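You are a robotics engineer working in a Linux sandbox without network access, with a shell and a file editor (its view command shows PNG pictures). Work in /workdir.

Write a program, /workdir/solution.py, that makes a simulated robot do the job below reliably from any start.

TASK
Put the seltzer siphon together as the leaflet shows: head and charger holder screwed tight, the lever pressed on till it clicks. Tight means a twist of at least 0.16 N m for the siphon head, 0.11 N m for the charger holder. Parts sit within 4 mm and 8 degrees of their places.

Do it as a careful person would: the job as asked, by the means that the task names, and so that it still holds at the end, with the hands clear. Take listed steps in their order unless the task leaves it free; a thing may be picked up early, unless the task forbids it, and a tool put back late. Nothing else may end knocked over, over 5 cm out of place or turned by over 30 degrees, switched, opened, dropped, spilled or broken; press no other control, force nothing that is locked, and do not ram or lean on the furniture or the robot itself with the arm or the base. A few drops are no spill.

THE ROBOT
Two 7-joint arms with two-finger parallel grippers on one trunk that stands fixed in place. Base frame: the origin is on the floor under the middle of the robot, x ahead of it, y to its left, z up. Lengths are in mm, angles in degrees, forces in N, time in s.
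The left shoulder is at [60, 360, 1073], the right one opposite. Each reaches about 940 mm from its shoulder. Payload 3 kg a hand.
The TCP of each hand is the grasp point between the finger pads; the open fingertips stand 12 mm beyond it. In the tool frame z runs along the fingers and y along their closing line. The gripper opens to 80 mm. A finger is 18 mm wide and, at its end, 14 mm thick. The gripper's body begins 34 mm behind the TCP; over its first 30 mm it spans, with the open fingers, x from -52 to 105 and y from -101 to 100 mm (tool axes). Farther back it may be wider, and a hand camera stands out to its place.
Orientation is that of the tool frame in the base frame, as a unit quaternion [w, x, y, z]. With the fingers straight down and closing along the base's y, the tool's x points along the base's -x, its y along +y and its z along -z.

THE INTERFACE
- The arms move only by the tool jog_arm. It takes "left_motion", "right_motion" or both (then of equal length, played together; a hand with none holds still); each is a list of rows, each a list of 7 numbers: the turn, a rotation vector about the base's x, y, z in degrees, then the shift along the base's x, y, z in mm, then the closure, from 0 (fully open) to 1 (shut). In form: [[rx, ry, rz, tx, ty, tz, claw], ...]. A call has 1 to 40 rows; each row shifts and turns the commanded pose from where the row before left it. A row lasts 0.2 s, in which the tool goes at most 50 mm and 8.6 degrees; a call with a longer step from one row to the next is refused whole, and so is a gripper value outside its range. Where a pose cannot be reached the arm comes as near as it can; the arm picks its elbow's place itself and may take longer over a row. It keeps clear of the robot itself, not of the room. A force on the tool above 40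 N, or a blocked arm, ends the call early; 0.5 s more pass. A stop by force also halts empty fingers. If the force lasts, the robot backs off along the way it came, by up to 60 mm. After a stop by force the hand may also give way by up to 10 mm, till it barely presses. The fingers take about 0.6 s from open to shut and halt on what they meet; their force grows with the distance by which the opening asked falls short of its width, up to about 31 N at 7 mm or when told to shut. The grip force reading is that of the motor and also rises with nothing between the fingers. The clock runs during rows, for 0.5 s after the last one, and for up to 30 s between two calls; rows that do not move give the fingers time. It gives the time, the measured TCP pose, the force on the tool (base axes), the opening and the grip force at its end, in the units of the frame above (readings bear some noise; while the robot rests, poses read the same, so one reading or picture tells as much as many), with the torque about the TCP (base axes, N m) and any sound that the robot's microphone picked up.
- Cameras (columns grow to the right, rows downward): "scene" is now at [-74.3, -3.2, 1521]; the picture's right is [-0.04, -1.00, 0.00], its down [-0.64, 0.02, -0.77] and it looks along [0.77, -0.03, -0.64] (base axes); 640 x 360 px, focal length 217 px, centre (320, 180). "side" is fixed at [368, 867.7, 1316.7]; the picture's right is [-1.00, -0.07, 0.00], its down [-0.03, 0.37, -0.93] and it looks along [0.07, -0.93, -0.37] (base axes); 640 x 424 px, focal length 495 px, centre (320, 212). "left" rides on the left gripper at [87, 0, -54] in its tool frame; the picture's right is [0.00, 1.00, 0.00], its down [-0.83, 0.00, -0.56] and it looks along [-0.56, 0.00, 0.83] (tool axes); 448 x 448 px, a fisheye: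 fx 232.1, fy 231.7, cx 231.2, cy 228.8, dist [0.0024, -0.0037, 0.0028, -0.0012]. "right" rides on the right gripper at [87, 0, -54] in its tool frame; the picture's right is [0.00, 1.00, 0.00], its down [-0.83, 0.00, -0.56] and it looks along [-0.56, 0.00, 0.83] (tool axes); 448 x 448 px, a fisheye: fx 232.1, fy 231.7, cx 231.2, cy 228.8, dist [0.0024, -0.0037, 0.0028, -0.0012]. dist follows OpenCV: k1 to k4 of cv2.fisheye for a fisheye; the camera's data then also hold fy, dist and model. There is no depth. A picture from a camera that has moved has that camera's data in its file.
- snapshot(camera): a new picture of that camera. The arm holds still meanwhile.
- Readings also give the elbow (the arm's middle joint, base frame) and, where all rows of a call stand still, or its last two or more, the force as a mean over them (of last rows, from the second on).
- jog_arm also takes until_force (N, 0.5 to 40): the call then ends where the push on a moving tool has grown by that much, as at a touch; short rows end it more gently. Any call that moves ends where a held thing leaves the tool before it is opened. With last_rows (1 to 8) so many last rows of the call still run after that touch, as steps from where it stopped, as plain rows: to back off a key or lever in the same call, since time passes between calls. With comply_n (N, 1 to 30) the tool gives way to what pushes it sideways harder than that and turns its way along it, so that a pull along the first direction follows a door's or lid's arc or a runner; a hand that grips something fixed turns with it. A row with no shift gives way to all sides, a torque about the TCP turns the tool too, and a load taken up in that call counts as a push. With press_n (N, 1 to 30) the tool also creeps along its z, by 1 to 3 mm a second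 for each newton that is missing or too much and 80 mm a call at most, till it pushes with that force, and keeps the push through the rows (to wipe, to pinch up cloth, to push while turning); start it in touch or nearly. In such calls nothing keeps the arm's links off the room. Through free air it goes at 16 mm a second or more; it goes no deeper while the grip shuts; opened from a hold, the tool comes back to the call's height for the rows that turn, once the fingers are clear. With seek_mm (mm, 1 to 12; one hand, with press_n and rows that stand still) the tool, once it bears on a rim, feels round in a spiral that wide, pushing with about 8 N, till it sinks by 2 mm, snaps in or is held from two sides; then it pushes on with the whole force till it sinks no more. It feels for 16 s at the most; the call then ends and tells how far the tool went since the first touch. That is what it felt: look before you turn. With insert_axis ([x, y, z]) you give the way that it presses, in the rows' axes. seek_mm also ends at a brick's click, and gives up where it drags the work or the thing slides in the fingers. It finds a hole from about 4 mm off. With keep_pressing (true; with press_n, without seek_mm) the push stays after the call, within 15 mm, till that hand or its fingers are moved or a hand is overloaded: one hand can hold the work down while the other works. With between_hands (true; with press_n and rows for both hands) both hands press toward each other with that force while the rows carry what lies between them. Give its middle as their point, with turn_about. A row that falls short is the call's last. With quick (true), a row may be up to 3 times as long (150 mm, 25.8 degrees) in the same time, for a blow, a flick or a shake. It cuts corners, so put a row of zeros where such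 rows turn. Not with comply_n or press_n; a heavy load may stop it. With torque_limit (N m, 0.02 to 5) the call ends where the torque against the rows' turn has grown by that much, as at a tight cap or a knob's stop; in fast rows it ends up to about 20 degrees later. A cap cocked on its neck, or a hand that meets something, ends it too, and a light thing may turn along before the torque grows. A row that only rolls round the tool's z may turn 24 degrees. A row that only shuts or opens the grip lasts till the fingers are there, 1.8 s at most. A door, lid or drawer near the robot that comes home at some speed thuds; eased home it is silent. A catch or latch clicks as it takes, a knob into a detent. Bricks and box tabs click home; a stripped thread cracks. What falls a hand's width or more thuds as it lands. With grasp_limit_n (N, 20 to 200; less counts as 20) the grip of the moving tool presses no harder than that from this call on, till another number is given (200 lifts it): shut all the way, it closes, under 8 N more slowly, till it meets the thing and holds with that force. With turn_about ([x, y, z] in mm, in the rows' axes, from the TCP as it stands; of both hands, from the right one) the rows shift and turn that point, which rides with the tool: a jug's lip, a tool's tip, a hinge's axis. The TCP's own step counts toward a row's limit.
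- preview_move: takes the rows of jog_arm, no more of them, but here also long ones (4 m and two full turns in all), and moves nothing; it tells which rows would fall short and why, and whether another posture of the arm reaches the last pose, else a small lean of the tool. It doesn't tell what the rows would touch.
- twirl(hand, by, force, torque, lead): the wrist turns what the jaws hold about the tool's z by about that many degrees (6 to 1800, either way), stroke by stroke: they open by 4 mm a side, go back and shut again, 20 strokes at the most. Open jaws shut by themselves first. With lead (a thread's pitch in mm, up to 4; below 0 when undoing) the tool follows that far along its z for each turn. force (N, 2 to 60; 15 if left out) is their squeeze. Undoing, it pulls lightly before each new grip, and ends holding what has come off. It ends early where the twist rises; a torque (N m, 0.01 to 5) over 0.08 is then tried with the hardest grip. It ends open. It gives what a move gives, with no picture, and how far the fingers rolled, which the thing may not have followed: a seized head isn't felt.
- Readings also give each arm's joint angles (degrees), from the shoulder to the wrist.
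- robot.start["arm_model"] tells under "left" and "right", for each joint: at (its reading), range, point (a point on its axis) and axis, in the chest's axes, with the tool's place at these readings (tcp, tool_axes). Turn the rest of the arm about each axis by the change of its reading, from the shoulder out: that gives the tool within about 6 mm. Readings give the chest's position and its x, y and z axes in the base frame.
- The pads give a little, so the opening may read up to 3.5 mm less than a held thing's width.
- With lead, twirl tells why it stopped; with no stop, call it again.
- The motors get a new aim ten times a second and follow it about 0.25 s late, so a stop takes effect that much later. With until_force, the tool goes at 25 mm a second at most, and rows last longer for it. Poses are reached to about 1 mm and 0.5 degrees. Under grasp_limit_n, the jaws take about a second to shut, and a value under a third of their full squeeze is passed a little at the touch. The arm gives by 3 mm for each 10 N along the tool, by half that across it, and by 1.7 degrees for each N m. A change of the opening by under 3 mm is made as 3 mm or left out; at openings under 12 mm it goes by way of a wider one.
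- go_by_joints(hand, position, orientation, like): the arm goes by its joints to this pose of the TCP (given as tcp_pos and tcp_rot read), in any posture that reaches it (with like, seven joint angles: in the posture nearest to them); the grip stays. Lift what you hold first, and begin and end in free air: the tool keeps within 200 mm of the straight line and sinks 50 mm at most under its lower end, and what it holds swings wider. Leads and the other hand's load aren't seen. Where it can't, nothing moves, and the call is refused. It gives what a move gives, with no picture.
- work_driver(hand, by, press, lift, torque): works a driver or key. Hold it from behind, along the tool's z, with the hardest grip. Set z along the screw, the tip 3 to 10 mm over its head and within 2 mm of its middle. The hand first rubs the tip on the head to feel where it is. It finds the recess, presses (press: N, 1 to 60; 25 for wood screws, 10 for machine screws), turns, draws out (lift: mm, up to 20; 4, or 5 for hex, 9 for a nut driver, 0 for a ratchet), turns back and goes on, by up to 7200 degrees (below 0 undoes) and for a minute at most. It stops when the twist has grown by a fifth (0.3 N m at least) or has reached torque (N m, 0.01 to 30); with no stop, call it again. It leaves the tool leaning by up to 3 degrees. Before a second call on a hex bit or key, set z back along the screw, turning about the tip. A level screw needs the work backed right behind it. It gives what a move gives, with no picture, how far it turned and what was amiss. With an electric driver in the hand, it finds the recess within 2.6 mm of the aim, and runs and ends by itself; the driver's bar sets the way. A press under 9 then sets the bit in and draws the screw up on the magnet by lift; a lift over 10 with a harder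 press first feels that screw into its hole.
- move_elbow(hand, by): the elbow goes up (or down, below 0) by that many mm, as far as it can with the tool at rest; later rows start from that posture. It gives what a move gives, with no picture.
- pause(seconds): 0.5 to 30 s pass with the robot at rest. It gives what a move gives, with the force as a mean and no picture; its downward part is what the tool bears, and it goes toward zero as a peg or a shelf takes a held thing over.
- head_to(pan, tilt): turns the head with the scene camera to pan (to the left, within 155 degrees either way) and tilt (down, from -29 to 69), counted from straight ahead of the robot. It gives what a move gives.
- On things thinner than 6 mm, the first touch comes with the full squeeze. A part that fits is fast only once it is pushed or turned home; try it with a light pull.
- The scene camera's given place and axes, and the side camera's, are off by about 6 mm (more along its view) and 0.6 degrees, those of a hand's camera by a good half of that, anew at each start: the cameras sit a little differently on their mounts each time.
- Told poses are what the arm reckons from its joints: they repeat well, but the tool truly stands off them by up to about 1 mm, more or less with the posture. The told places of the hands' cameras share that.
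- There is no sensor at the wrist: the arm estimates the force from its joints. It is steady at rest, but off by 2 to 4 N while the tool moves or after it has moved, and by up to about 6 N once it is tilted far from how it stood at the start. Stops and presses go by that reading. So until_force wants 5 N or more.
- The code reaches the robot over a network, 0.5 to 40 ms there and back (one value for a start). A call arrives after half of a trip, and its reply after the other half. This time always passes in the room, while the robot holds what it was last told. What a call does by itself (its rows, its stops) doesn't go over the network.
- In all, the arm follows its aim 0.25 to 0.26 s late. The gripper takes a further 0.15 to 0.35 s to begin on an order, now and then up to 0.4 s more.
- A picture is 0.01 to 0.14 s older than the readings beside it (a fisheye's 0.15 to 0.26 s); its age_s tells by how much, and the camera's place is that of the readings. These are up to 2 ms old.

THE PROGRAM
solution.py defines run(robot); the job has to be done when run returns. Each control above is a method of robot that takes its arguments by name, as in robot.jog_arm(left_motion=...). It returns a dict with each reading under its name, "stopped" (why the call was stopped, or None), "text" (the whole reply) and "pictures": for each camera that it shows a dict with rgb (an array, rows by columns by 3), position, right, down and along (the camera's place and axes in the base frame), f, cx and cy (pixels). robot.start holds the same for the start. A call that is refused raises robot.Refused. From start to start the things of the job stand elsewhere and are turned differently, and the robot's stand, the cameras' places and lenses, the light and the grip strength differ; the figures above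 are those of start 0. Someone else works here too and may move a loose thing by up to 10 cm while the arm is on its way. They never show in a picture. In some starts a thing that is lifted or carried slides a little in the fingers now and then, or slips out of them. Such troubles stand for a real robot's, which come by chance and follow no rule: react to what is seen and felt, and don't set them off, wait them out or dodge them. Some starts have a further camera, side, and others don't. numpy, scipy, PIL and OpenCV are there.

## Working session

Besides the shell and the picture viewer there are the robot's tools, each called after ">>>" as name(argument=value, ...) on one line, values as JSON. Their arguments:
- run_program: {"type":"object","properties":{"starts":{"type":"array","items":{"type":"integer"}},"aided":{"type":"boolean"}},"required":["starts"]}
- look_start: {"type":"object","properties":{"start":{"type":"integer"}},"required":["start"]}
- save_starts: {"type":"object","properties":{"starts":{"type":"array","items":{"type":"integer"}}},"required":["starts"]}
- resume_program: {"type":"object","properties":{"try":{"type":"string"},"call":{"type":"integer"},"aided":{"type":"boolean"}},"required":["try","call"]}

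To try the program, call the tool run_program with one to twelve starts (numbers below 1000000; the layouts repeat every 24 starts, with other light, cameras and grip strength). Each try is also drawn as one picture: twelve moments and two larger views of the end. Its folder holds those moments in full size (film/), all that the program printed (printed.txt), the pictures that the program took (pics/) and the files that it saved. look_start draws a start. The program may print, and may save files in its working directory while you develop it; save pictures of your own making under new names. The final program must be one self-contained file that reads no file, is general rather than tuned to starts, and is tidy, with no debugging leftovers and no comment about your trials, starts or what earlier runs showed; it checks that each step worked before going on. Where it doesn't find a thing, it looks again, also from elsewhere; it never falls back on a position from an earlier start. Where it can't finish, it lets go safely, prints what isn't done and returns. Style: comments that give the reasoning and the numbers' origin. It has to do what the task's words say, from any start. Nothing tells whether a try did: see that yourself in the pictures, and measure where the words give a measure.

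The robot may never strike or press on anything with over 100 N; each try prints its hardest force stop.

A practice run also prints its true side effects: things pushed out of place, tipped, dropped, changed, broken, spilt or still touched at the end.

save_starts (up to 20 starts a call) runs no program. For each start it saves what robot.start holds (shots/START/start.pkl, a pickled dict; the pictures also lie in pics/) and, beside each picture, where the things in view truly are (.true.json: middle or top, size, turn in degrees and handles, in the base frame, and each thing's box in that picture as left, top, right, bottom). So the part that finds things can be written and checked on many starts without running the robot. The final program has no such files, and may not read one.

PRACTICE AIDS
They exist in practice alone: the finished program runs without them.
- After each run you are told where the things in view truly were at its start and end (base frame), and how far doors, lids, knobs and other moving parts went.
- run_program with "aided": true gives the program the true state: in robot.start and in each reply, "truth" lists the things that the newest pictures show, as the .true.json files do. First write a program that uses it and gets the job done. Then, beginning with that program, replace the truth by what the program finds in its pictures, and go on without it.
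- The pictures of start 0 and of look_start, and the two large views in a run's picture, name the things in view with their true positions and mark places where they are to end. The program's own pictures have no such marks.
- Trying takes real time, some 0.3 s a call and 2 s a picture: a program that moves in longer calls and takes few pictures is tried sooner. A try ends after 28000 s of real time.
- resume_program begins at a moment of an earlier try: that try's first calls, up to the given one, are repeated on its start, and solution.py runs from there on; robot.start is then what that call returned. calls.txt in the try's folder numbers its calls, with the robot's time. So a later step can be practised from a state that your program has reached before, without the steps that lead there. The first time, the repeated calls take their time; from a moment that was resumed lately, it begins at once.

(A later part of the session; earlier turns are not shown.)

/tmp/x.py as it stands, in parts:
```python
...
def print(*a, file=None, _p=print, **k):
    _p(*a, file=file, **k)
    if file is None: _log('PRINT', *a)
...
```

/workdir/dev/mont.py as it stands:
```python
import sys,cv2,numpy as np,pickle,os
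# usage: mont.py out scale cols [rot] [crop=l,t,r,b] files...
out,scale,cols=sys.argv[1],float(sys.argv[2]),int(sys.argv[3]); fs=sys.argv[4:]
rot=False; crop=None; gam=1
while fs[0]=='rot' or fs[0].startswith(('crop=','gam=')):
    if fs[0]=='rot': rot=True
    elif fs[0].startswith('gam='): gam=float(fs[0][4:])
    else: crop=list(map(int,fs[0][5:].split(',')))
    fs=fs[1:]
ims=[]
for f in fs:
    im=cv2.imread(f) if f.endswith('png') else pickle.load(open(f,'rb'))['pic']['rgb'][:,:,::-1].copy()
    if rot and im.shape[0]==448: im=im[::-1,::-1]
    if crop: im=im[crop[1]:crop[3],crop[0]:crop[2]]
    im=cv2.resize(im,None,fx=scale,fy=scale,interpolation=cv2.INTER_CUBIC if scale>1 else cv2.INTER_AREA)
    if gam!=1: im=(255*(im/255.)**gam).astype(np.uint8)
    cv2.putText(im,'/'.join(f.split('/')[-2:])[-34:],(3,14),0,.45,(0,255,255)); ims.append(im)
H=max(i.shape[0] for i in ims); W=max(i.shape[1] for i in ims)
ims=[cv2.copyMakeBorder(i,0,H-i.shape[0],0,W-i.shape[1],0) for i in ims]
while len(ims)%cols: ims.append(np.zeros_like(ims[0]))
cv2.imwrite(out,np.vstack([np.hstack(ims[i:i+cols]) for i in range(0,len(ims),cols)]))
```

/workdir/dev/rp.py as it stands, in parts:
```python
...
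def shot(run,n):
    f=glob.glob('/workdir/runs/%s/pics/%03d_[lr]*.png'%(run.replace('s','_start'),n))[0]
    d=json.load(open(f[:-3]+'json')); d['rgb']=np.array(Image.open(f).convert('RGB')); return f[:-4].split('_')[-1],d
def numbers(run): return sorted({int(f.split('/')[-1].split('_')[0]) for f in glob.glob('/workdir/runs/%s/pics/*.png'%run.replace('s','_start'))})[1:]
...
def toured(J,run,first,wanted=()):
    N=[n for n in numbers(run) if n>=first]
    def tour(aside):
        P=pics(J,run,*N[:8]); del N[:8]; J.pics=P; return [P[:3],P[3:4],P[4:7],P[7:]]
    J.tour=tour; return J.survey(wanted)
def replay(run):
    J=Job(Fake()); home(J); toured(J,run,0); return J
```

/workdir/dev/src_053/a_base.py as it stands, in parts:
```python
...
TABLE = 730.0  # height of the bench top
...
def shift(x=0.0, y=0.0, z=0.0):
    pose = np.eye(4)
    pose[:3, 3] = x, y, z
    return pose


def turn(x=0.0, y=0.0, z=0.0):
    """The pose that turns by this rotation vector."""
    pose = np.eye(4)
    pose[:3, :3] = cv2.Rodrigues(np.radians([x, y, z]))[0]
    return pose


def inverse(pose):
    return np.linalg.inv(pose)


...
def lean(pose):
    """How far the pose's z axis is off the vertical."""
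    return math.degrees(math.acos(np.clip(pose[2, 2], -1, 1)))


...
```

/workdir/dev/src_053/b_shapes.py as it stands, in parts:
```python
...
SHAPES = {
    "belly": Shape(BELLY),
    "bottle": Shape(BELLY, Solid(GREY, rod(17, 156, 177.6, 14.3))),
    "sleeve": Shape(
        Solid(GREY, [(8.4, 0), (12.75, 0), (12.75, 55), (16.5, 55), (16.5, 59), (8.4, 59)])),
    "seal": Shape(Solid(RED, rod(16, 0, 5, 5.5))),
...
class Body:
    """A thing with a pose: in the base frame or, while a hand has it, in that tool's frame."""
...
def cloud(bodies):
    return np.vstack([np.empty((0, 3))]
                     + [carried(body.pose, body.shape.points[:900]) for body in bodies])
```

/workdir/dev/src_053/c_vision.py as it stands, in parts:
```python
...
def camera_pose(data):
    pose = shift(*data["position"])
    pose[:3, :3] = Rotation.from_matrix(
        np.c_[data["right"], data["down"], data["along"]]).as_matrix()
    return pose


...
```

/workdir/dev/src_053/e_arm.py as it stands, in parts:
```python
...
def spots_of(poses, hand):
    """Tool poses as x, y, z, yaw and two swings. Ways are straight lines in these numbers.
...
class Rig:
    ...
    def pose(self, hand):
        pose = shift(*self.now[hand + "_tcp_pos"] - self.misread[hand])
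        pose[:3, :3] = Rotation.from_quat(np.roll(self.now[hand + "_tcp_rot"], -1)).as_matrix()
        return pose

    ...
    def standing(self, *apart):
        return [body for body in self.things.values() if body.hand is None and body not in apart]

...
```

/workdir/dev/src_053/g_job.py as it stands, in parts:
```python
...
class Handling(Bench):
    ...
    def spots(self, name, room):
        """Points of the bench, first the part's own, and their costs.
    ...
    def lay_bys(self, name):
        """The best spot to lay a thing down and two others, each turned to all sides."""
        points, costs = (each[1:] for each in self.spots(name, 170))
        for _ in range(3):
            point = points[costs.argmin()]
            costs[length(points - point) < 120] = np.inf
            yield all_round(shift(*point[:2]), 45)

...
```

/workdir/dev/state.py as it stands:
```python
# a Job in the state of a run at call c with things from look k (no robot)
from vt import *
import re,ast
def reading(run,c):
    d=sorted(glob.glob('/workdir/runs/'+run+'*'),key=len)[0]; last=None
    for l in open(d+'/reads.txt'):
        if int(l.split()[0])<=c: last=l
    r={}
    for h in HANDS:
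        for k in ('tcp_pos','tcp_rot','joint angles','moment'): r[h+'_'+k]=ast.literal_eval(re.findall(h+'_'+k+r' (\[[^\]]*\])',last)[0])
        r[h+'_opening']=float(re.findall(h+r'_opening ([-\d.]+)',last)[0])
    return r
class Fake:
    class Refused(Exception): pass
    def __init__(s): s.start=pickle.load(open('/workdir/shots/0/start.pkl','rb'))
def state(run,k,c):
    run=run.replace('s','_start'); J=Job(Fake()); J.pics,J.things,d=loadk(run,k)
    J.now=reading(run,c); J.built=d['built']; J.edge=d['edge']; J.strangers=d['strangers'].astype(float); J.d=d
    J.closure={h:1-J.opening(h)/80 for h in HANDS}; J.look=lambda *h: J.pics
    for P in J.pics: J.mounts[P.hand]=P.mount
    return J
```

>>> run_program(starts=[180,181,182,183,184,185,186,187,188,189,190,191])

```text
start 180: the program ran to its end; ended at 653 s after 340 calls; force stops 0; side effects: none; picture: runs/053_start180/film.png
truly, at the start (base frame, mm): siphon body middle [633.0, -67.0, 819.0], turned 149.0 degrees; neck sleeve middle [844.0, 221.0, 779.0], turned -69.0 degrees; red seal middle [765.0, 150.0, 752.0], turned -111.0 degrees; riser tube middle [864.0, 170.0, 825.0], turned -69.0 degrees; soda charger middle [612.0, 60.0, 762.0], turned 4.0 degrees; siphon head middle [747.0, -119.0, 762.0], turned -6.0 degrees; siphon lever middle [649.0, -197.0, 738.0], turned -134.0 degrees; charger holder middle [794.0, -255.0, 746.0], turned 88.0 degrees; dark shelf ring middle [660.0, -500.0, 747.0], turned -90.0 degrees; shelf rest middle [660.0, -500.0, 736.0], turned -90.0 degrees; gold-rimmed coupe middle [735.0, 455.0, 774.0], turned -90.0 degrees
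truly, at the end (base frame, mm): siphon body middle [634.0, -67.0, 819.0], turned 148.0 degrees; neck sleeve middle [633.0, -66.0, 882.0], turned -62.0 degrees; red seal middle [634.0, -66.0, 914.0], turned -123.0 degrees; riser tube middle [634.0, -66.0, 846.0], turned -73.0 degrees; soda charger middle [626.0, -28.0, 950.0], turned 12.0 degrees; siphon head middle [650.0, -49.0, 928.0], turned 12.0 degrees; siphon lever middle [613.0, -72.0, 959.0], turned 14.0 degrees; charger holder middle [626.0, -28.0, 962.0], turned 143.0 degrees; gold-rimmed coupe middle [635.0, 550.0, 774.0], turned -90.0 degrees; dark shelf ring middle [660.0, -500.0, 747.0], turned -90.0 degrees; gold-rimmed coupe middle [735.0, 455.0, 774.0], turned -90.0 degrees; shelf rest middle [660.0, -500.0, 736.0], turned -90.0 degrees; gold-rimmed coupe middle [735.0, 550.0, 774.0], turned -90.0 degrees; gold-rimmed coupe middle [635.0, 645.0, 774.0], turned -90.0 degrees
The head is tight: 0.48 N m after 726 degrees.
The holder is tight: 0.43 N m after 726 degrees.
The siphon is put together.

start 181: the program ran to its end; ended at 760 s after 404 calls; force stops 0; side effects: none; picture: runs/053_start181/film.png
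truly, at the start (base frame, mm): siphon body middle [807.0, -132.0, 819.0], turned 164.0 degrees; neck sleeve middle [772.0, 200.0, 779.0], turned -89.0 degrees; red seal middle [596.0, -9.0, 752.0], turned -90.0 degrees; riser tube middle [773.0, 145.0, 825.0], turned -89.0 degrees; soda charger middle [707.0, 149.0, 762.0], turned 46.0 degrees; siphon head middle [641.0, -222.0, 762.0], turned 84.0 degrees; siphon lever middle [776.0, -19.0, 738.0], turned 143.0 degrees; charger holder middle [770.0, -231.0, 746.0], turned 134.0 degrees; gold-rimmed coupe middle [735.0, 355.0, 774.0], turned -90.0 degrees; gold-rimmed coupe middle [635.0, 450.0, 774.0], turned -90.0 degrees; gold-rimmed coupe middle [735.0, 450.0, 774.0], turned -90.0 degrees; drying block middle [773.0, 145.0, 750.0], turned -89.0 degrees; gold-rimmed coupe middle [635.0, 545.0, 774.0], turned -90.0 degrees; gold-rimmed coupe middle [835.0, 450.0, 774.0], turned -90.0 degrees; gold-rimmed coupe middle [735.0, 545.0, 774.0], turned -90.0 degrees; drying peg middle [596.0, -9.0, 743.0], turned -90.0 degrees
truly, at the end (base frame, mm): siphon body middle [597.0, 101.0, 819.0], turned 163.0 degrees; neck sleeve middle [597.0, 101.0, 882.0], turned -89.0 degrees; red seal middle [597.0, 102.0, 914.0], turned -94.0 degrees; riser tube middle [597.0, 101.0, 846.0], turned -85.0 degrees; soda charger middle [575.0, 134.0, 950.0], turned 25.0 degrees; siphon head middle [605.0, 124.0, 928.0], turned 35.0 degrees; siphon lever middle [580.0, 89.0, 959.0], turned 35.0 degrees; charger holder middle [575.0, 134.0, 962.0], turned -73.0 degrees; gold-rimmed coupe middle [635.0, 450.0, 774.0], turned -90.0 degrees; gold-rimmed coupe middle [635.0, 545.0, 774.0], turned -90.0 degrees; gold-rimmed coupe middle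 [735.0, 355.0, 774.0], turned -90.0 degrees; gold-rimmed coupe middle [735.0, 450.0, 774.0], turned -90.0 degrees; gold-rimmed coupe middle [735.0, 545.0, 774.0], turned -90.0 degrees; dark shelf ring middle [660.0, -600.0, 747.0], turned -90.0 degrees; shelf rest middle [660.0, -600.0, 736.0], turned -90.0 degrees
The head is tight: 0.74 N m after 720 degrees.
The holder is tight: 0.45 N m after 742 degrees.
The siphon is put together.

start 182: the program ran to its end; ended at 790 s after 394 calls; force stops 0; side effects: none; picture: runs/053_start182/film.png
truly, at the start (base frame, mm): siphon body middle [621.0, 118.0, 819.0], turned 99.0 degrees; neck sleeve middle [797.0, 294.0, 779.0], turned -76.0 degrees; red seal middle [778.0, 106.0, 752.0], turned -79.0 degrees; riser tube middle [811.0, 241.0, 825.0], turned -76.0 degrees; soda charger middle [815.0, 7.0, 762.0], turned 176.0 degrees; siphon head middle [798.0, -133.0, 762.0], turned -14.0 degrees; siphon lever middle [644.0, -54.0, 738.0], turned 97.0 degrees; charger holder middle [679.0, 36.0, 746.0], turned -29.0 degrees; gold-rimmed coupe middle [635.0, 550.0, 774.0], turned -90.0 degrees; gold-rimmed coupe middle [735.0, 455.0, 774.0], turned -90.0 degrees
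truly, at the end (base frame, mm): siphon body middle [658.0, -2.0, 819.0], turned 94.0 degrees; neck sleeve middle [658.0, -2.0, 882.0], turned -78.0 degrees; red seal middle [657.0, -3.0, 914.0], turned -62.0 degrees; riser tube middle [658.0, -3.0, 846.0], turned -94.0 degrees; soda charger middle [653.0, 37.0, 950.0], turned 175.0 degrees; siphon head middle [675.0, 14.0, 928.0], turned 7.0 degrees; siphon lever middle [637.0, -4.0, 959.0], turned 5.0 degrees; charger holder middle [653.0, 37.0, 962.0], turned 117.0 degrees; gold-rimmed coupe middle [635.0, 550.0, 774.0], turned -90.0 degrees; dark shelf ring middle [660.0, -500.0, 747.0], turned -90.0 degrees; gold-rimmed coupe middle [735.0, 455.0, 774.0], turned -90.0 degrees; shelf rest middle [660.0, -500.0, 736.0], turned -90.0 degrees; gold-rimmed coupe middle [735.0, 550.0, 774.0], turned -90.0 degrees; gold-rimmed coupe middle [635.0, 645.0, 774.0], turned -90.0 degrees
sleeve: the sleeve isn't where it was
The head is tight: 0.69 N m after 722 degrees.
The holder is tight: 0.40 N m after 726 degrees.
The siphon is put together.

start 183: the program ran to its end; ended at 861 s after 430 calls; force stops 0; side effects: none; picture: runs/053_start183/film.png
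truly, at the start (base frame, mm): siphon body middle [609.0, 29.0, 819.0], turned 158.0 degrees; neck sleeve middle [829.0, 264.0, 779.0], turned -110.0 degrees; red seal middle [688.0, 117.0, 752.0], turned -123.0 degrees; riser tube middle [810.0, 213.0, 825.0], turned -110.0 degrees; soda charger middle [741.0, -28.0, 762.0], turned 37.0 degrees; siphon head middle [666.0, -334.0, 762.0], turned 151.0 degrees; siphon lever middle [626.0, -127.0, 738.0], turned 175.0 degrees; charger holder middle [827.0, 41.0, 746.0], turned 137.0 degrees; gold-rimmed coupe middle [735.0, 455.0, 774.0], turned -90.0 degrees; dark shelf ring middle [660.0, -500.0, 747.0], turned -90.0 degrees; drying peg middle [688.0, 117.0, 743.0], turned -123.0 degrees; shelf rest middle [660.0, -500.0, 736.0], turned -90.0 degrees; gold-rimmed coupe middle [635.0, 550.0, 774.0], turned -90.0 degrees; drying block middle [810.0, 213.0, 750.0], turned -110.0 degrees
truly, at the end (base frame, mm): siphon body middle [597.0, -24.0, 819.0], turned 156.0 degrees; neck sleeve middle [598.0, -23.0, 882.0], turned -108.0 degrees; red seal middle [597.0, -24.0, 914.0], turned -131.0 degrees; riser tube middle [598.0, -24.0, 846.0], turned -112.0 degrees; soda charger middle [616.0, -58.0, 950.0], turned -98.0 degrees; siphon head middle [587.0, -45.0, 928.0], turned -151.0 degrees; siphon lever middle [616.0, -13.0, 959.0], turned -150.0 degrees; charger holder middle [616.0, -58.0, 962.0], turned -92.0 degrees; gold-rimmed coupe middle [635.0, 550.0, 774.0], turned -90.0 degrees; dark shelf ring middle [660.0, -500.0, 747.0], turned -90.0 degrees; gold-rimmed coupe middle [735.0, 455.0, 774.0], turned -90.0 degrees; shelf rest middle [660.0, -500.0, 736.0], turned -90.0 degrees; gold-rimmed coupe middle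 [735.0, 550.0, 774.0], turned -90.0 degrees; gold-rimmed coupe middle [635.0, 645.0, 774.0], turned -90.0 degrees
The head is tight: 0.68 N m after 720 degrees.
charger: the right hand didn't arrive: stopped in row 5 (right hand): the held thing left the tool; the commanded pose is now the measured one
holder: the holder isn't where it was
The holder is tight: 0.36 N m after 732 degrees.
The siphon is put together.

start 184: the program ran to its end; ended at 802 s after 418 calls; force stops 0; side effects: none; picture: runs/053_start184/film.png
truly, at the start (base frame, mm): siphon body middle [781.0, -71.0, 819.0], turned 165.0 degrees; neck sleeve middle [796.0, 211.0, 779.0], turned -79.0 degrees; red seal middle [678.0, 145.0, 752.0], turned -96.0 degrees; riser tube middle [807.0, 157.0, 825.0], turned -79.0 degrees; soda charger middle [581.0, 72.0, 762.0], turned -16.0 degrees; siphon head middle [660.0, -35.0, 762.0], turned 110.0 degrees; siphon lever middle [648.0, -269.0, 738.0], turned -58.0 degrees; charger holder middle [875.0, -104.0, 746.0], turned -174.0 degrees; drying peg middle [678.0, 145.0, 743.0], turned -96.0 degrees; dark shelf ring middle [660.0, -550.0, 747.0], turned -90.0 degrees; drying block middle [807.0, 158.0, 750.0], turned -79.0 degrees; shelf rest middle [660.0, -550.0, 736.0], turned -90.0 degrees; gold-rimmed coupe middle [735.0, 405.0, 774.0], turned -90.0 degrees
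truly, at the end (base frame, mm): siphon body middle [718.0, 44.0, 819.0], turned 172.0 degrees; neck sleeve middle [718.0, 44.0, 882.0], turned -80.0 degrees; red seal middle [719.0, 45.0, 914.0], turned -101.0 degrees; riser tube middle [720.0, 45.0, 846.0], turned -97.0 degrees; soda charger middle [680.0, 35.0, 950.0], turned 14.0 degrees; siphon head middle [701.0, 60.0, 928.0], turned 103.0 degrees; siphon lever middle [723.0, 23.0, 959.0], turned 102.0 degrees; charger holder middle [680.0, 35.0, 962.0], turned -15.0 degrees; gold-rimmed coupe middle [635.0, 500.0, 774.0], turned -90.0 degrees; gold-rimmed coupe middle [735.0, 405.0, 774.0], turned -90.0 degrees; gold-rimmed coupe middle [635.0, 595.0, 774.0], turned -90.0 degrees; gold-rimmed coupe middle [735.0, 500.0, 774.0], turned -90.0 degrees; dark shelf ring middle [660.0, -550.0, 747.0], turned -90.0 degrees; shelf rest middle [660.0, -550.0, 736.0], turned -90.0 degrees; gold-rimmed coupe middle [735.0, 595.0, 774.0], turned -90.0 degrees
bottle: the right hand didn't arrive: stopped in row 6 (right hand): the held thing left the tool; the commanded pose is now the measured one
The head is tight: 0.40 N m after 718 degrees.
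holder: the right hand didn't arrive: stopped in row 6 (right hand): the held thing left the tool; the commanded pose is now the measured one
The holder is tight: 0.47 N m after 741 degrees.
The siphon is put together.

start 185: the program ran to its end; ended at 1269 s after 523 calls; force stops 0; side effects: ss lever on the floor; picture: runs/053_start185/film.png
truly, at the start (base frame, mm): siphon body middle [721.0, -7.0, 819.0], turned -86.0 degrees; neck sleeve middle [825.0, -32.0, 779.0], turned -87.0 degrees; red seal middle [672.0, -161.0, 752.0], turned -73.0 degrees; riser tube middle [828.0, -87.0, 825.0], turned -87.0 degrees; soda charger middle [806.0, 62.0, 762.0], turned 103.0 degrees; siphon head middle [800.0, -602.0, 762.0], turned -127.0 degrees; siphon lever middle [766.0, -170.0, 738.0], turned -83.0 degrees; charger holder middle [752.0, -266.0, 746.0], turned -102.0 degrees; gold-rimmed coupe middle [635.0, 250.0, 774.0], turned -90.0 degrees; gold-rimmed coupe middle [735.0, 250.0, 774.0], turned -90.0 degrees; gold-rimmed coupe middle [635.0, 345.0, 774.0], turned -90.0 degrees; gold-rimmed coupe middle [735.0, 155.0, 774.0], turned -90.0 degrees; gold-rimmed coupe middle [735.0, 345.0, 774.0], turned -90.0 degrees; gold-rimmed coupe middle [835.0, 250.0, 774.0], turned -90.0 degrees; gold-rimmed coupe middle [835.0, 345.0, 774.0], turned -90.0 degrees; drying peg middle [672.0, -161.0, 743.0], turned -73.0 degrees
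truly, at the end (base frame, mm): siphon body middle [598.0, -40.0, 819.0], turned -85.0 degrees; neck sleeve middle [598.0, -41.0, 882.0], turned -99.0 degrees; riser tube middle [599.0, -41.0, 846.0], turned -77.0 degrees; soda charger middle [806.0, 62.0, 762.0], turned 103.0 degrees; siphon head middle [592.0, -63.0, 928.0], turned -140.0 degrees; siphon lever middle [619.0, 100.0, 8.0], turned -149.0 degrees; charger holder middle [752.0, -266.0, 746.0], turned -102.0 degrees; gold-rimmed coupe middle [635.0, 345.0, 774.0], turned -90.0 degrees; gold-rimmed coupe middle [636.0, 275.0, 774.0], turned -91.0 degrees; gold-rimmed coupe middle [735.0, 345.0, 774.0], turned -90.0 degrees; gold-rimmed coupe middle [735.0, 250.0, 774.0], turned -90.0 degrees
The head is tight: 0.70 N m after 721 degrees.
lever: the right hand didn't arrive: stopped in row 13 (right hand): the held thing left the tool; the commanded pose is now the measured one
lever: the hand met something on its way to the lever
lever: the hand met something on its way to the lever
lever: the hand met something on its way to the lever
lever: the lever lies on another side than it seemed to
lever: the right hand didn't arrive: stopped in row 7 (right hand): the held thing left the tool; the commanded pose is now the measured one
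lever: the lever is nowhere to be seen
lever: the lever is nowhere to be seen
Not done: press the lever on; put the charger in; set the holder on; screw the holder tight; see that all sits in its place

start 186: the program ran to its end; ended at 711 s after 384 calls; force stops 0; side effects: none; picture: runs/053_start186/film.png
truly, at the start (base frame, mm): siphon body middle [658.0, 66.0, 819.0], turned 74.0 degrees; neck sleeve middle [812.0, 189.0, 779.0], turned -80.0 degrees; red seal middle [739.0, 145.0, 752.0], turned -104.0 degrees; riser tube middle [822.0, 135.0, 825.0], turned -80.0 degrees; soda charger middle [775.0, 16.0, 762.0], turned -93.0 degrees; siphon head middle [697.0, -265.0, 762.0], turned 176.0 degrees; siphon lever middle [730.0, -132.0, 738.0], turned -171.0 degrees; charger holder middle [809.0, -61.0, 746.0], turned 70.0 degrees; gold-rimmed coupe middle [735.0, 455.0, 774.0], turned -90.0 degrees; drying peg middle [739.0, 145.0, 743.0], turned -104.0 degrees; gold-rimmed coupe middle [635.0, 550.0, 774.0], turned -90.0 degrees; drying block middle [822.0, 135.0, 750.0], turned -80.0 degrees
truly, at the end (base frame, mm): siphon body middle [601.0, 60.0, 819.0], turned 70.0 degrees; neck sleeve middle [601.0, 60.0, 882.0], turned -83.0 degrees; red seal middle [601.0, 60.0, 914.0], turned 142.0 degrees; riser tube middle [601.0, 59.0, 846.0], turned -110.0 degrees; soda charger middle [620.0, 24.0, 950.0], turned -114.0 degrees; siphon head middle [591.0, 39.0, 928.0], turned -153.0 degrees; siphon lever middle [620.0, 70.0, 959.0], turned -152.0 degrees; charger holder middle [620.0, 25.0, 962.0], turned -125.0 degrees; gold-rimmed coupe middle [635.0, 550.0, 774.0], turned -90.0 degrees; dark shelf ring middle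 [660.0, -500.0, 747.0], turned -90.0 degrees; gold-rimmed coupe middle [735.0, 455.0, 774.0], turned -90.0 degrees; shelf rest middle [660.0, -500.0, 736.0], turned -90.0 degrees; gold-rimmed coupe middle [735.0, 550.0, 774.0], turned -90.0 degrees; gold-rimmed coupe middle [635.0, 645.0, 774.0], turned -90.0 degrees
The head is tight: 0.51 N m after 726 degrees.
The holder is tight: 0.53 N m after 735 degrees.
The siphon is put together.

start 187: the program ran to its end; ended at 684 s after 353 calls; force stops 0; side effects: none; picture: runs/053_start187/film.png
truly, at the start (base frame, mm): siphon body middle [766.0, -73.0, 819.0], turned -71.0 degrees; neck sleeve middle [825.0, 164.0, 779.0], turned -95.0 degrees; red seal middle [683.0, 36.0, 752.0], turned -65.0 degrees; riser tube middle [821.0, 109.0, 825.0], turned -95.0 degrees; soda charger middle [756.0, 0.0, 762.0], turned -44.0 degrees; siphon head middle [783.0, -221.0, 762.0], turned -50.0 degrees; siphon lever middle [586.0, -20.0, 738.0], turned -65.0 degrees; charger holder middle [877.0, -224.0, 746.0], turned -104.0 degrees; drying peg middle [683.0, 36.0, 743.0], turned -65.0 degrees; gold-rimmed coupe middle [735.0, 455.0, 774.0], turned -90.0 degrees; drying block middle [820.0, 109.0, 750.0], turned -95.0 degrees; gold-rimmed coupe middle [635.0, 550.0, 774.0], turned -90.0 degrees
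truly, at the end (base frame, mm): siphon body middle [594.0, 141.0, 819.0], turned -82.0 degrees; neck sleeve middle [594.0, 142.0, 882.0], turned -112.0 degrees; red seal middle [594.0, 143.0, 914.0], turned -70.0 degrees; riser tube middle [595.0, 142.0, 846.0], turned -113.0 degrees; soda charger middle [627.0, 164.0, 950.0], turned -54.0 degrees; siphon head middle [617.0, 133.0, 928.0], turned -55.0 degrees; siphon lever middle [582.0, 159.0, 959.0], turned -56.0 degrees; charger holder middle [627.0, 164.0, 962.0], turned 174.0 degrees; gold-rimmed coupe middle [635.0, 550.0, 774.0], turned -90.0 degrees; dark shelf ring middle [660.0, -500.0, 747.0], turned -90.0 degrees; gold-rimmed coupe middle [735.0, 455.0, 774.0], turned -90.0 degrees; shelf rest middle [660.0, -500.0, 736.0], turned -90.0 degrees; gold-rimmed coupe middle [735.0, 550.0, 774.0], turned -90.0 degrees; gold-rimmed coupe middle [635.0, 645.0, 774.0], turned -90.0 degrees
The head is tight: 0.37 N m after 722 degrees.
The holder is tight: 0.29 N m after 739 degrees.
The siphon is put together.

start 188: the program ran to its end; ended at 877 s after 430 calls; force stops 0; side effects: none; picture: runs/053_start188/film.png
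truly, at the start (base frame, mm): siphon body middle [655.0, 142.0, 819.0], turned 11.0 degrees; neck sleeve middle [811.0, 208.0, 779.0], turned -89.0 degrees; red seal middle [652.0, -35.0, 752.0], turned -119.0 degrees; riser tube middle [812.0, 153.0, 825.0], turned -89.0 degrees; soda charger middle [737.0, -158.0, 762.0], turned -101.0 degrees; siphon head middle [808.0, -130.0, 762.0], turned 91.0 degrees; siphon lever middle [746.0, -367.0, 738.0], turned -90.0 degrees; charger holder middle [840.0, -378.0, 746.0], turned -142.0 degrees; drying peg middle [652.0, -35.0, 743.0], turned -119.0 degrees
truly, at the end (base frame, mm): siphon body middle [639.0, 65.0, 819.0], turned 6.0 degrees; neck sleeve middle [639.0, 64.0, 882.0], turned -106.0 degrees; red seal middle [638.0, 64.0, 914.0], turned -121.0 degrees; riser tube middle [639.0, 63.0, 846.0], turned -94.0 degrees; soda charger middle [607.0, 41.0, 950.0], turned -32.0 degrees; siphon head middle [616.0, 72.0, 928.0], turned 126.0 degrees; siphon lever middle [651.0, 47.0, 959.0], turned 125.0 degrees; charger holder middle [607.0, 41.0, 962.0], turned 77.0 degrees; gold-rimmed coupe middle [635.0, 450.0, 774.0], turned -90.0 degrees; gold-rimmed coupe middle [635.0, 545.0, 774.0], turned -90.0 degrees; gold-rimmed coupe middle [735.0, 355.0, 774.0], turned -90.0 degrees; gold-rimmed coupe middle [735.0, 450.0, 774.0], turned -90.0 degrees; gold-rimmed coupe middle [735.0, 545.0, 774.0], turned -90.0 degrees; dark shelf ring middle [660.0, -600.0, 747.0], turned -90.0 degrees; shelf rest middle [660.0, -600.0, 736.0], turned -90.0 degrees
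tube: the tube didn't come up
The head is tight: 0.40 N m after 724 degrees.
lever: the lever isn't where it was
The holder is tight: 0.36 N m after 724 degrees.
The siphon is put together.

start 189: the program ran to its end; ended at 727 s after 368 calls; force stops 0; side effects: none; picture: runs/053_start189/film.png
truly, at the start (base frame, mm): siphon body middle [742.0, -104.0, 819.0], turned -11.0 degrees; neck sleeve middle [766.0, 318.0, 779.0], turned -90.0 degrees; red seal middle [692.0, 141.0, 752.0], turned -107.0 degrees; riser tube middle [766.0, 262.0, 825.0], turned -90.0 degrees; soda charger middle [628.0, -56.0, 762.0], turned -16.0 degrees; siphon head middle [655.0, 38.0, 762.0], turned -125.0 degrees; siphon lever middle [822.0, 54.0, 738.0], turned 28.0 degrees; charger holder middle [798.0, -213.0, 746.0], turned 145.0 degrees; drying peg middle [692.0, 141.0, 743.0], turned -107.0 degrees; drying block middle [766.0, 263.0, 750.0], turned -90.0 degrees; gold-rimmed coupe middle [735.0, 455.0, 774.0], turned -90.0 degrees
truly, at the end (base frame, mm): siphon body middle [589.0, -179.0, 819.0], turned -19.0 degrees; neck sleeve middle [588.0, -178.0, 882.0], turned -110.0 degrees; red seal middle [588.0, -178.0, 914.0], turned -111.0 degrees; riser tube middle [588.0, -179.0, 846.0], turned -90.0 degrees; soda charger middle [618.0, -204.0, 950.0], turned -14.0 degrees; siphon head middle [586.0, -202.0, 928.0], turned -132.0 degrees; siphon lever middle [603.0, -163.0, 959.0], turned -131.0 degrees; charger holder middle [618.0, -205.0, 962.0], turned -86.0 degrees; gold-rimmed coupe middle [635.0, 550.0, 774.0], turned -90.0 degrees; dark shelf ring middle [660.0, -500.0, 747.0], turned -90.0 degrees; gold-rimmed coupe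 middle [735.0, 455.0, 774.0], turned -90.0 degrees; shelf rest middle [660.0, -500.0, 736.0], turned -90.0 degrees; gold-rimmed coupe middle [735.0, 550.0, 774.0], turned -90.0 degrees; gold-rimmed coupe middle [635.0, 645.0, 774.0], turned -90.0 degrees
The head is tight: 0.61 N m after 723 degrees.
holder: the right hand didn't arrive: stopped in row 15 (right hand): the held thing left the tool; the commanded pose is now the measured one
The holder is tight: 0.53 N m after 737 degrees.
The siphon is put together.

start 190: the program ran to its end; ended at 690 s after 352 calls; force stops 0; side effects: none; picture: runs/053_start190/film.png
truly, at the start (base frame, mm): siphon body middle [636.0, -177.0, 819.0], turned -91.0 degrees; neck sleeve middle [861.0, 116.0, 779.0], turned -100.0 degrees; red seal middle [724.0, 14.0, 752.0], turned -126.0 degrees; riser tube middle [853.0, 62.0, 825.0], turned -100.0 degrees; soda charger middle [813.0, -175.0, 762.0], turned -127.0 degrees; siphon head middle [751.0, -265.0, 762.0], turned 143.0 degrees; siphon lever middle [729.0, -88.0, 738.0], turned 55.0 degrees; charger holder middle [623.0, -50.0, 746.0], turned 98.0 degrees
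truly, at the end (base frame, mm): siphon body middle [643.0, 99.0, 819.0], turned -94.0 degrees; neck sleeve middle [643.0, 99.0, 882.0], turned -97.0 degrees; red seal middle [643.0, 98.0, 914.0], turned 169.0 degrees; riser tube middle [643.0, 98.0, 846.0], turned -107.0 degrees; soda charger middle [614.0, 73.0, 950.0], turned -51.0 degrees; siphon head middle [620.0, 104.0, 928.0], turned 131.0 degrees; siphon lever middle [657.0, 83.0, 959.0], turned 131.0 degrees; charger holder middle [614.0, 73.0, 962.0], turned -119.0 degrees; gold-rimmed coupe middle [685.0, 400.0, 774.0], turned -90.0 degrees; gold-rimmed coupe middle [685.0, 495.0, 774.0], turned -90.0 degrees; gold-rimmed coupe middle [785.0, 400.0, 774.0], turned -90.0 degrees; gold-rimmed coupe middle [785.0, 495.0, 774.0], turned -90.0 degrees; gold-rimmed coupe middle [785.0, 305.0, 774.0], turned -90.0 degrees
The head is tight: 0.39 N m after 721 degrees.
The holder is tight: 0.48 N m after 742 degrees.
The siphon is put together.

start 191: the program ran to its end; ended at 700 s after 365 calls; force stops 0; side effects: none; picture: runs/053_start191/film.png
truly, at the start (base frame, mm): siphon body middle [801.0, -174.0, 819.0], turned -92.0 degrees; neck sleeve middle [787.0, 162.0, 779.0], turned -77.0 degrees; red seal middle [655.0, 59.0, 752.0], turned -100.0 degrees; riser tube middle [800.0, 108.0, 825.0], turned -77.0 degrees; soda charger middle [737.0, -61.0, 762.0], turned 176.0 degrees; siphon head middle [769.0, -309.0, 762.0], turned -169.0 degrees; siphon lever middle [625.0, -23.0, 738.0], turned -20.0 degrees; charger holder middle [803.0, -74.0, 746.0], turned -130.0 degrees; drying peg middle [655.0, 59.0, 743.0], turned -100.0 degrees; gold-rimmed coupe middle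 [735.0, 355.0, 774.0], turned -90.0 degrees; drying block middle [799.0, 108.0, 750.0], turned -77.0 degrees; gold-rimmed coupe middle [635.0, 450.0, 774.0], turned -90.0 degrees; gold-rimmed coupe middle [735.0, 450.0, 774.0], turned -90.0 degrees
truly, at the end (base frame, mm): siphon body middle [602.0, 141.0, 819.0], turned -7.0 degrees; neck sleeve middle [601.0, 141.0, 882.0], turned -68.0 degrees; red seal middle [600.0, 142.0, 914.0], turned -117.0 degrees; riser tube middle [601.0, 142.0, 846.0], turned -102.0 degrees; soda charger middle [626.0, 111.0, 950.0], turned -156.0 degrees; siphon head middle [595.0, 119.0, 928.0], turned -142.0 degrees; siphon lever middle [618.0, 155.0, 959.0], turned -141.0 degrees; charger holder middle [626.0, 110.0, 962.0], turned -93.0 degrees; gold-rimmed coupe middle [635.0, 450.0, 774.0], turned -90.0 degrees; gold-rimmed coupe middle [635.0, 545.0, 774.0], turned -90.0 degrees; gold-rimmed coupe middle [735.0, 355.0, 774.0], turned -90.0 degrees; gold-rimmed coupe middle [735.0, 450.0, 774.0], turned -90.0 degrees; gold-rimmed coupe middle [735.0, 545.0, 774.0], turned -90.0 degrees; dark shelf ring middle [660.0, -600.0, 747.0], turned -90.0 degrees; shelf rest middle [660.0, -600.0, 736.0], turned -90.0 degrees
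The head is tight: 0.38 N m after 725 degrees.
The holder is tight: 0.44 N m after 730 degrees.
The siphon is put together.
```

```bash
cd /workdir/dev && cat > t64.py <<'EOF'
from rp import *
run='053s185'
for n in numbers(run):
    if n>200:
        h,d=shot(run,n); T=camera_pose(d)@inverse(MOUNT)
        if abs(T[2,3]-1050)>15: print(n,h,T[:3,3].round(0),spots_of(T,h)[0,3:].round(0))
        else: print(n,end=' ')
EOF
python3 t64.py
```

```text
201 left [615. -40. 979.] [-28.  -0.  -0.]
213 left [615. -40. 977.] [54. -0. -0.]
232 right [ 768. -193.  838.] [ 97.   0. -12.]
235 right [ 768. -191.  746.] [ 97.  -0. -13.]
246 248 250 252 258 260 262 264 268 left [598.  23. 831.] [-76.   0. -75.]
278 left [582.  22. 832.] [-76.   0. -75.]
283 left [751.  46. 837.] [-222.    4.   12.]
286 left [751.  45. 747.] [-223.    4.   12.]
298 left [598. 138. 838.] [-45.   4. -24.]
305 307 310 312 317 319 321 323 328 right [597. 141. 838.] [135.  -4.  45.]
336 338 340 342 347 349 351 353 357 right [598. 141. 837.] [135.  -5.  35.]
364 367 369 371 376 378 380 382 387 left [600. 138. 838.] [-44.   4. -24.]
390 left [599. 138. 748.] [-46.   4. -24.]
395 397 399 401 406 408 411 413 417 right [597. 139. 838.] [135.  -4.  35.]
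420 right [597. 141. 750.] [135.  -4.  35.]
431 433 435 437 442 444 446 448 454 456 458 461 466 468 470 472 477 479 481 483 487 489 491 493 499 left [ 457.   11. 1123.] [-20.   0. -25.]
500 right [ 567. -208. 1103.] [ 80.  -0. -45.]
505 507 509 511 516 518 520 522 528 530 532 534 539 541 543 545 550 552 554 556 560 562 564 566 572 left [ 456.   11. 1122.] [-20.  -0. -25.]
573 right [ 566. -208. 1104.] [ 80.  -0. -45.]
```

View /workdir/runs/053_start185/film.png

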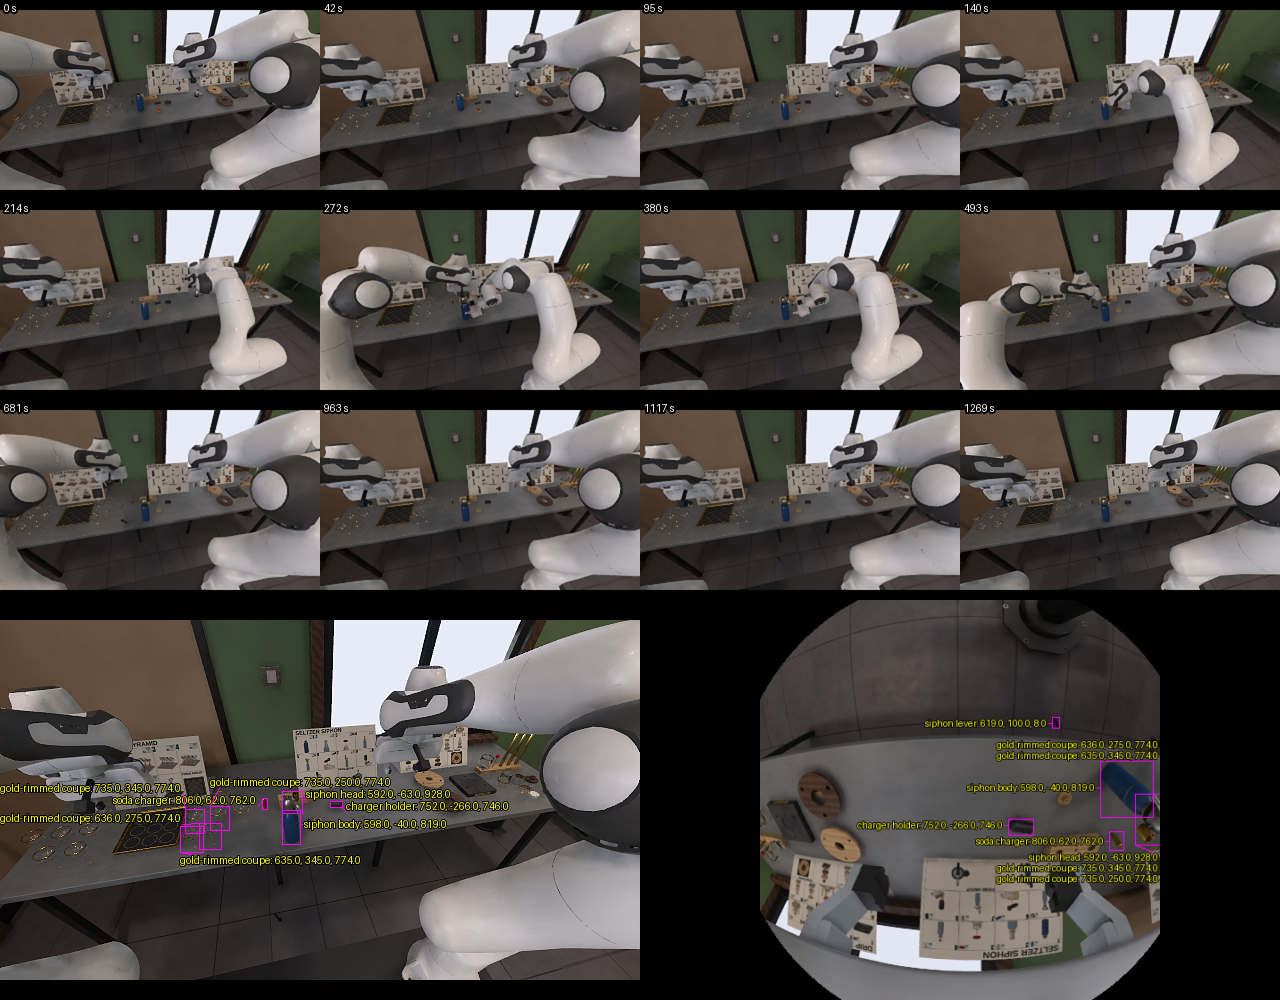

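```bash
cd /workdir/runs/053_start185/pics && python3 /workdir/dev/mont.py /workdir/dev/v.png 0.9 4 gam=0.7 248_left.png 283_left.png 286_left.png 298_left.png 307_left.png 328_right.png 338_left.png 357_right.png 387_left.png 390_left.png 417_right.png 420_right.png
```

```text
(no output)
```

View /workdir/dev/v.png

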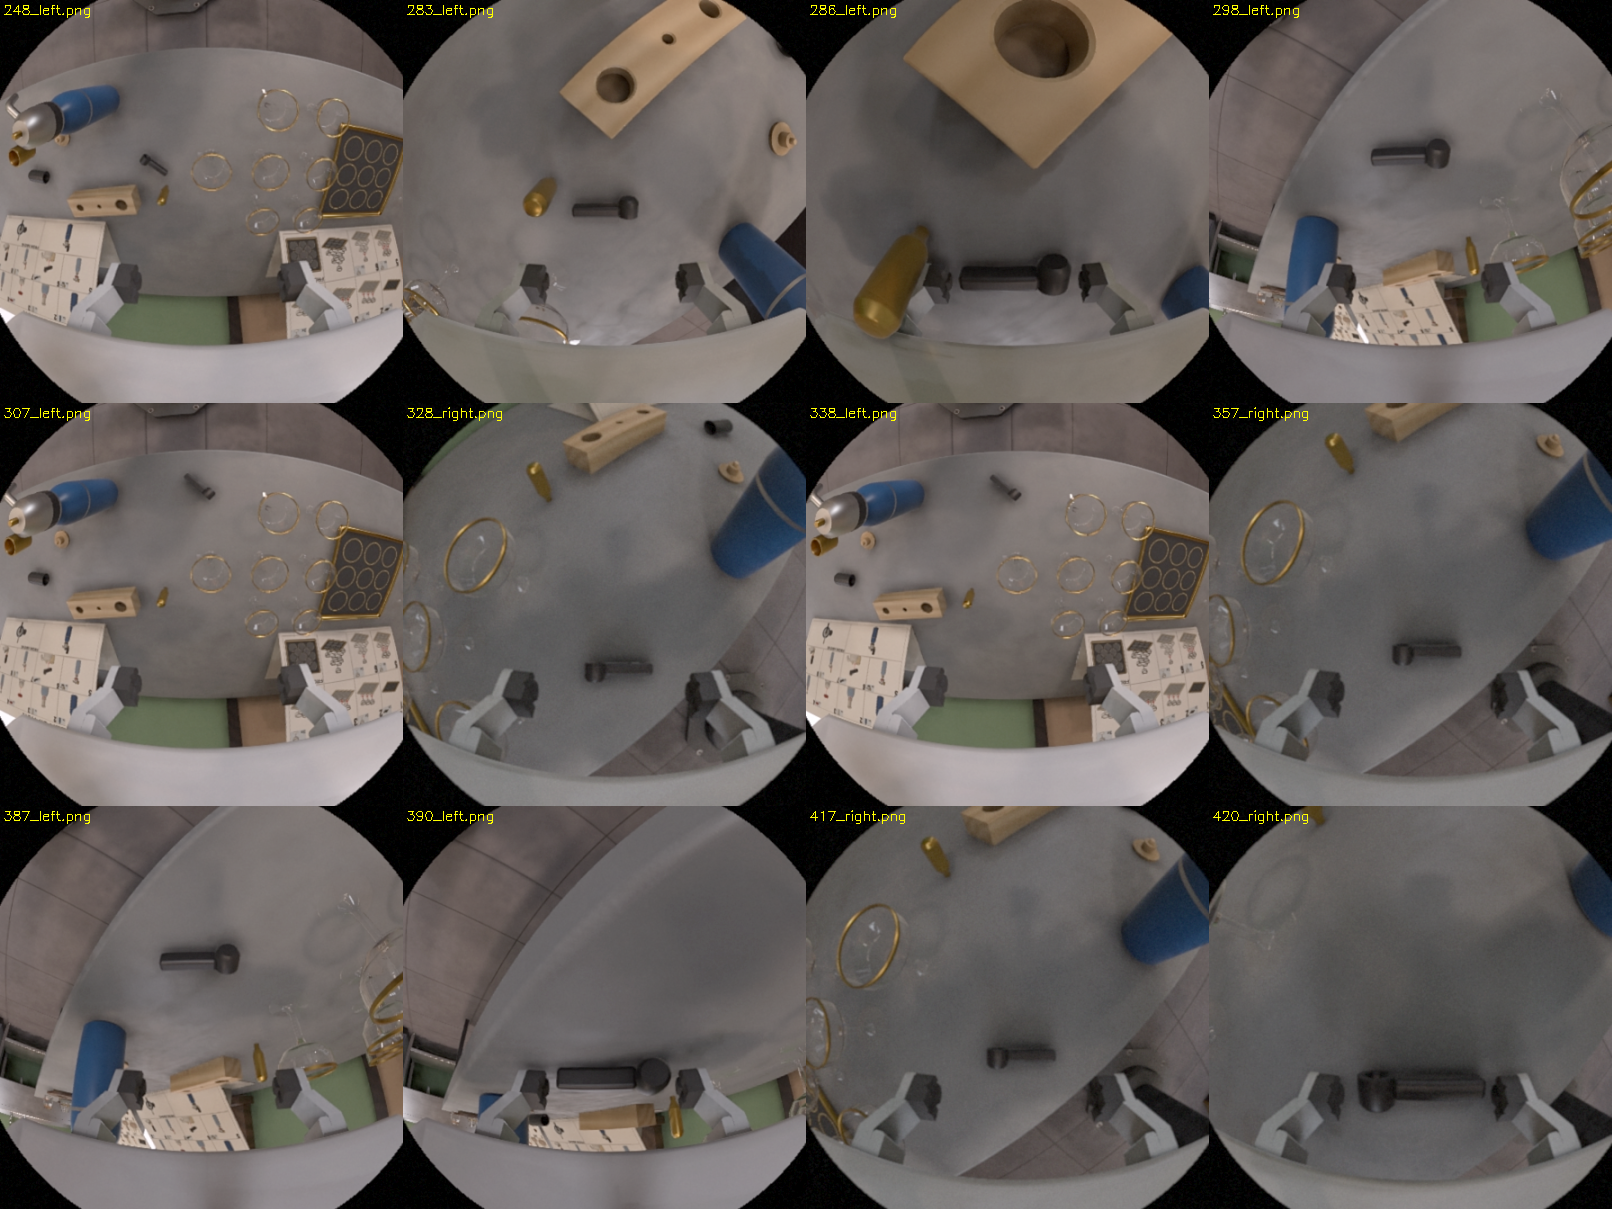

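```bash
cd /workdir/dev && cat > t65.py <<'EOF'
from rp import *
import matplotlib; matplotlib.use('Agg'); import matplotlib.pyplot as plt
run='053s185'
J=replay(run)
b=J.things['bottle']; b.pose=shift(615,-40,TABLE)
J.things['head']=Body(SHAPES['head'],b.pose@shift(z=166)@turn(z=-140))
for k in ('sleeve','seal','tube'): del J.things[k]
J.built=['bottle','sleeve','seal','tube','head']; del J.things['lever']
print(toured(J,run,246,['lever']),J.scores,J.edge)
l=J.things['lever']; print(l.pose.round(2),lean(l.pose))
pickle.dump(({k:v.pose for k,v in J.things.items()},J.built,J.edge,J.strangers,J.clutter),open('/tmp/s185.pkl','wb'))
fig,ax=plt.subplots(1,2,figsize=(18,9))
S=J.strangers; S=S[np.argsort(S[:,2])]
ax[0].scatter(-S[:,1],S[:,0],c=S[:,2]-TABLE,s=8); C=cloud(J.standing()); ax[0].plot(-C[:,1],C[:,0],'r.',ms=1); ax[0].axhline(J.edge); ax[0].set_aspect(1)
for x,y in [(635,250),(735,250),(635,345),(735,155),(735,345),(835,250),(835,345)]: ax[0].add_patch(plt.Circle((-y,x),42,fill=False,color='m'))
p,c=J.spots('lever',170); sc=ax[1].scatter(-p[:,1],p[:,0],c=np.minimum(c,30),s=80); plt.colorbar(sc); ax[1].plot(-C[:,1],C[:,0],'r.',ms=1); ax[1].set_aspect(1)
plt.tight_layout(); plt.savefig('v.png',dpi=80)
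for s in J.lay_bys('lever'): print(s[0][:2,3])
EOF
python3 t65.py 2>&1 | tail -12
```

```text
Traceback (most recent call last):
  File "/workdir/dev/t65.py", line 2, in <module>
    import matplotlib; matplotlib.use('Agg'); import matplotlib.pyplot as plt
    ^^^^^^^^^^^^^^^^^
ModuleNotFoundError: No module named 'matplotlib'
```

```bash
cd /workdir/dev && cat > top.py <<'EOF'
from rp import *
def top(J,coupes=(),S=None,extra=None,k=1.3):
    im=np.full((int(560*k),int(1200*k),3),255,np.uint8); px=lambda p:(int((550-p[1])*k),int((1020-p[0])*k))
    S=J.strangers if S is None else S; S=S[np.argsort(S[:,2])]
    for p in S: cv2.circle(im,px(p),4,cv2.applyColorMap(np.uint8([[np.clip((p[2]-TABLE)*2.5,0,255)]]),cv2.COLORMAP_JET)[0,0].tolist(),-1)
    for p in cloud(J.standing()): cv2.circle(im,px(p),1,(0,0,0),-1)
    for c in coupes: cv2.circle(im,px(c),int(42*k),(255,0,255),2)
    cv2.line(im,px((J.edge,550)),px((J.edge,-650)),(0,0,0))
    if extra is not None:
        for p,c in zip(*extra):
            if np.isfinite(c): cv2.putText(im,'%.0f'%c,np.add(px(p),(-8,4)),0,.35,(0,110,0))
    return im
EOF
python3 - <<'EOF'
s=open('t65.py').read().split('fig,ax=')[0].replace("from rp import *","from top import *").replace("import matplotlib; matplotlib.use('Agg'); import matplotlib.pyplot as plt\n","")
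s+="""cv2.imwrite('v.png',top(J,[(635,250),(735,250),(635,345),(735,155),(735,345),(835,250),(835,345)],extra=J.spots('lever',170)))
for s in J.lay_bys('lever'): print(s[0][:2,3])
"""
open('t65.py','w').write(s)
EOF
python3 t65.py 2>&1 | tail -12
```

```text
[] {'bottle': np.float64(0.9474436058640453), 'rack': np.float64(0.9950105753222309), 'seal': 1.0, 'tube': 1.0, 'sleeve': 1.0, 'head': 1.0, 'holder': np.float64(1.0697827709540602), 'charger': np.float64(1.0089786241658099), 'lever': np.float64(0.9319289044105143)} 538.0
[[ -0.68  -0.12   0.72 734.25]
 [ -0.73   0.02  -0.68  32.52]
 [  0.07  -0.99  -0.1  740.78]
 [  0.     0.     0.     1.  ]] 96.00000000000001
[598. 140.]
[698.  60.]
[ 598. -220.]
```

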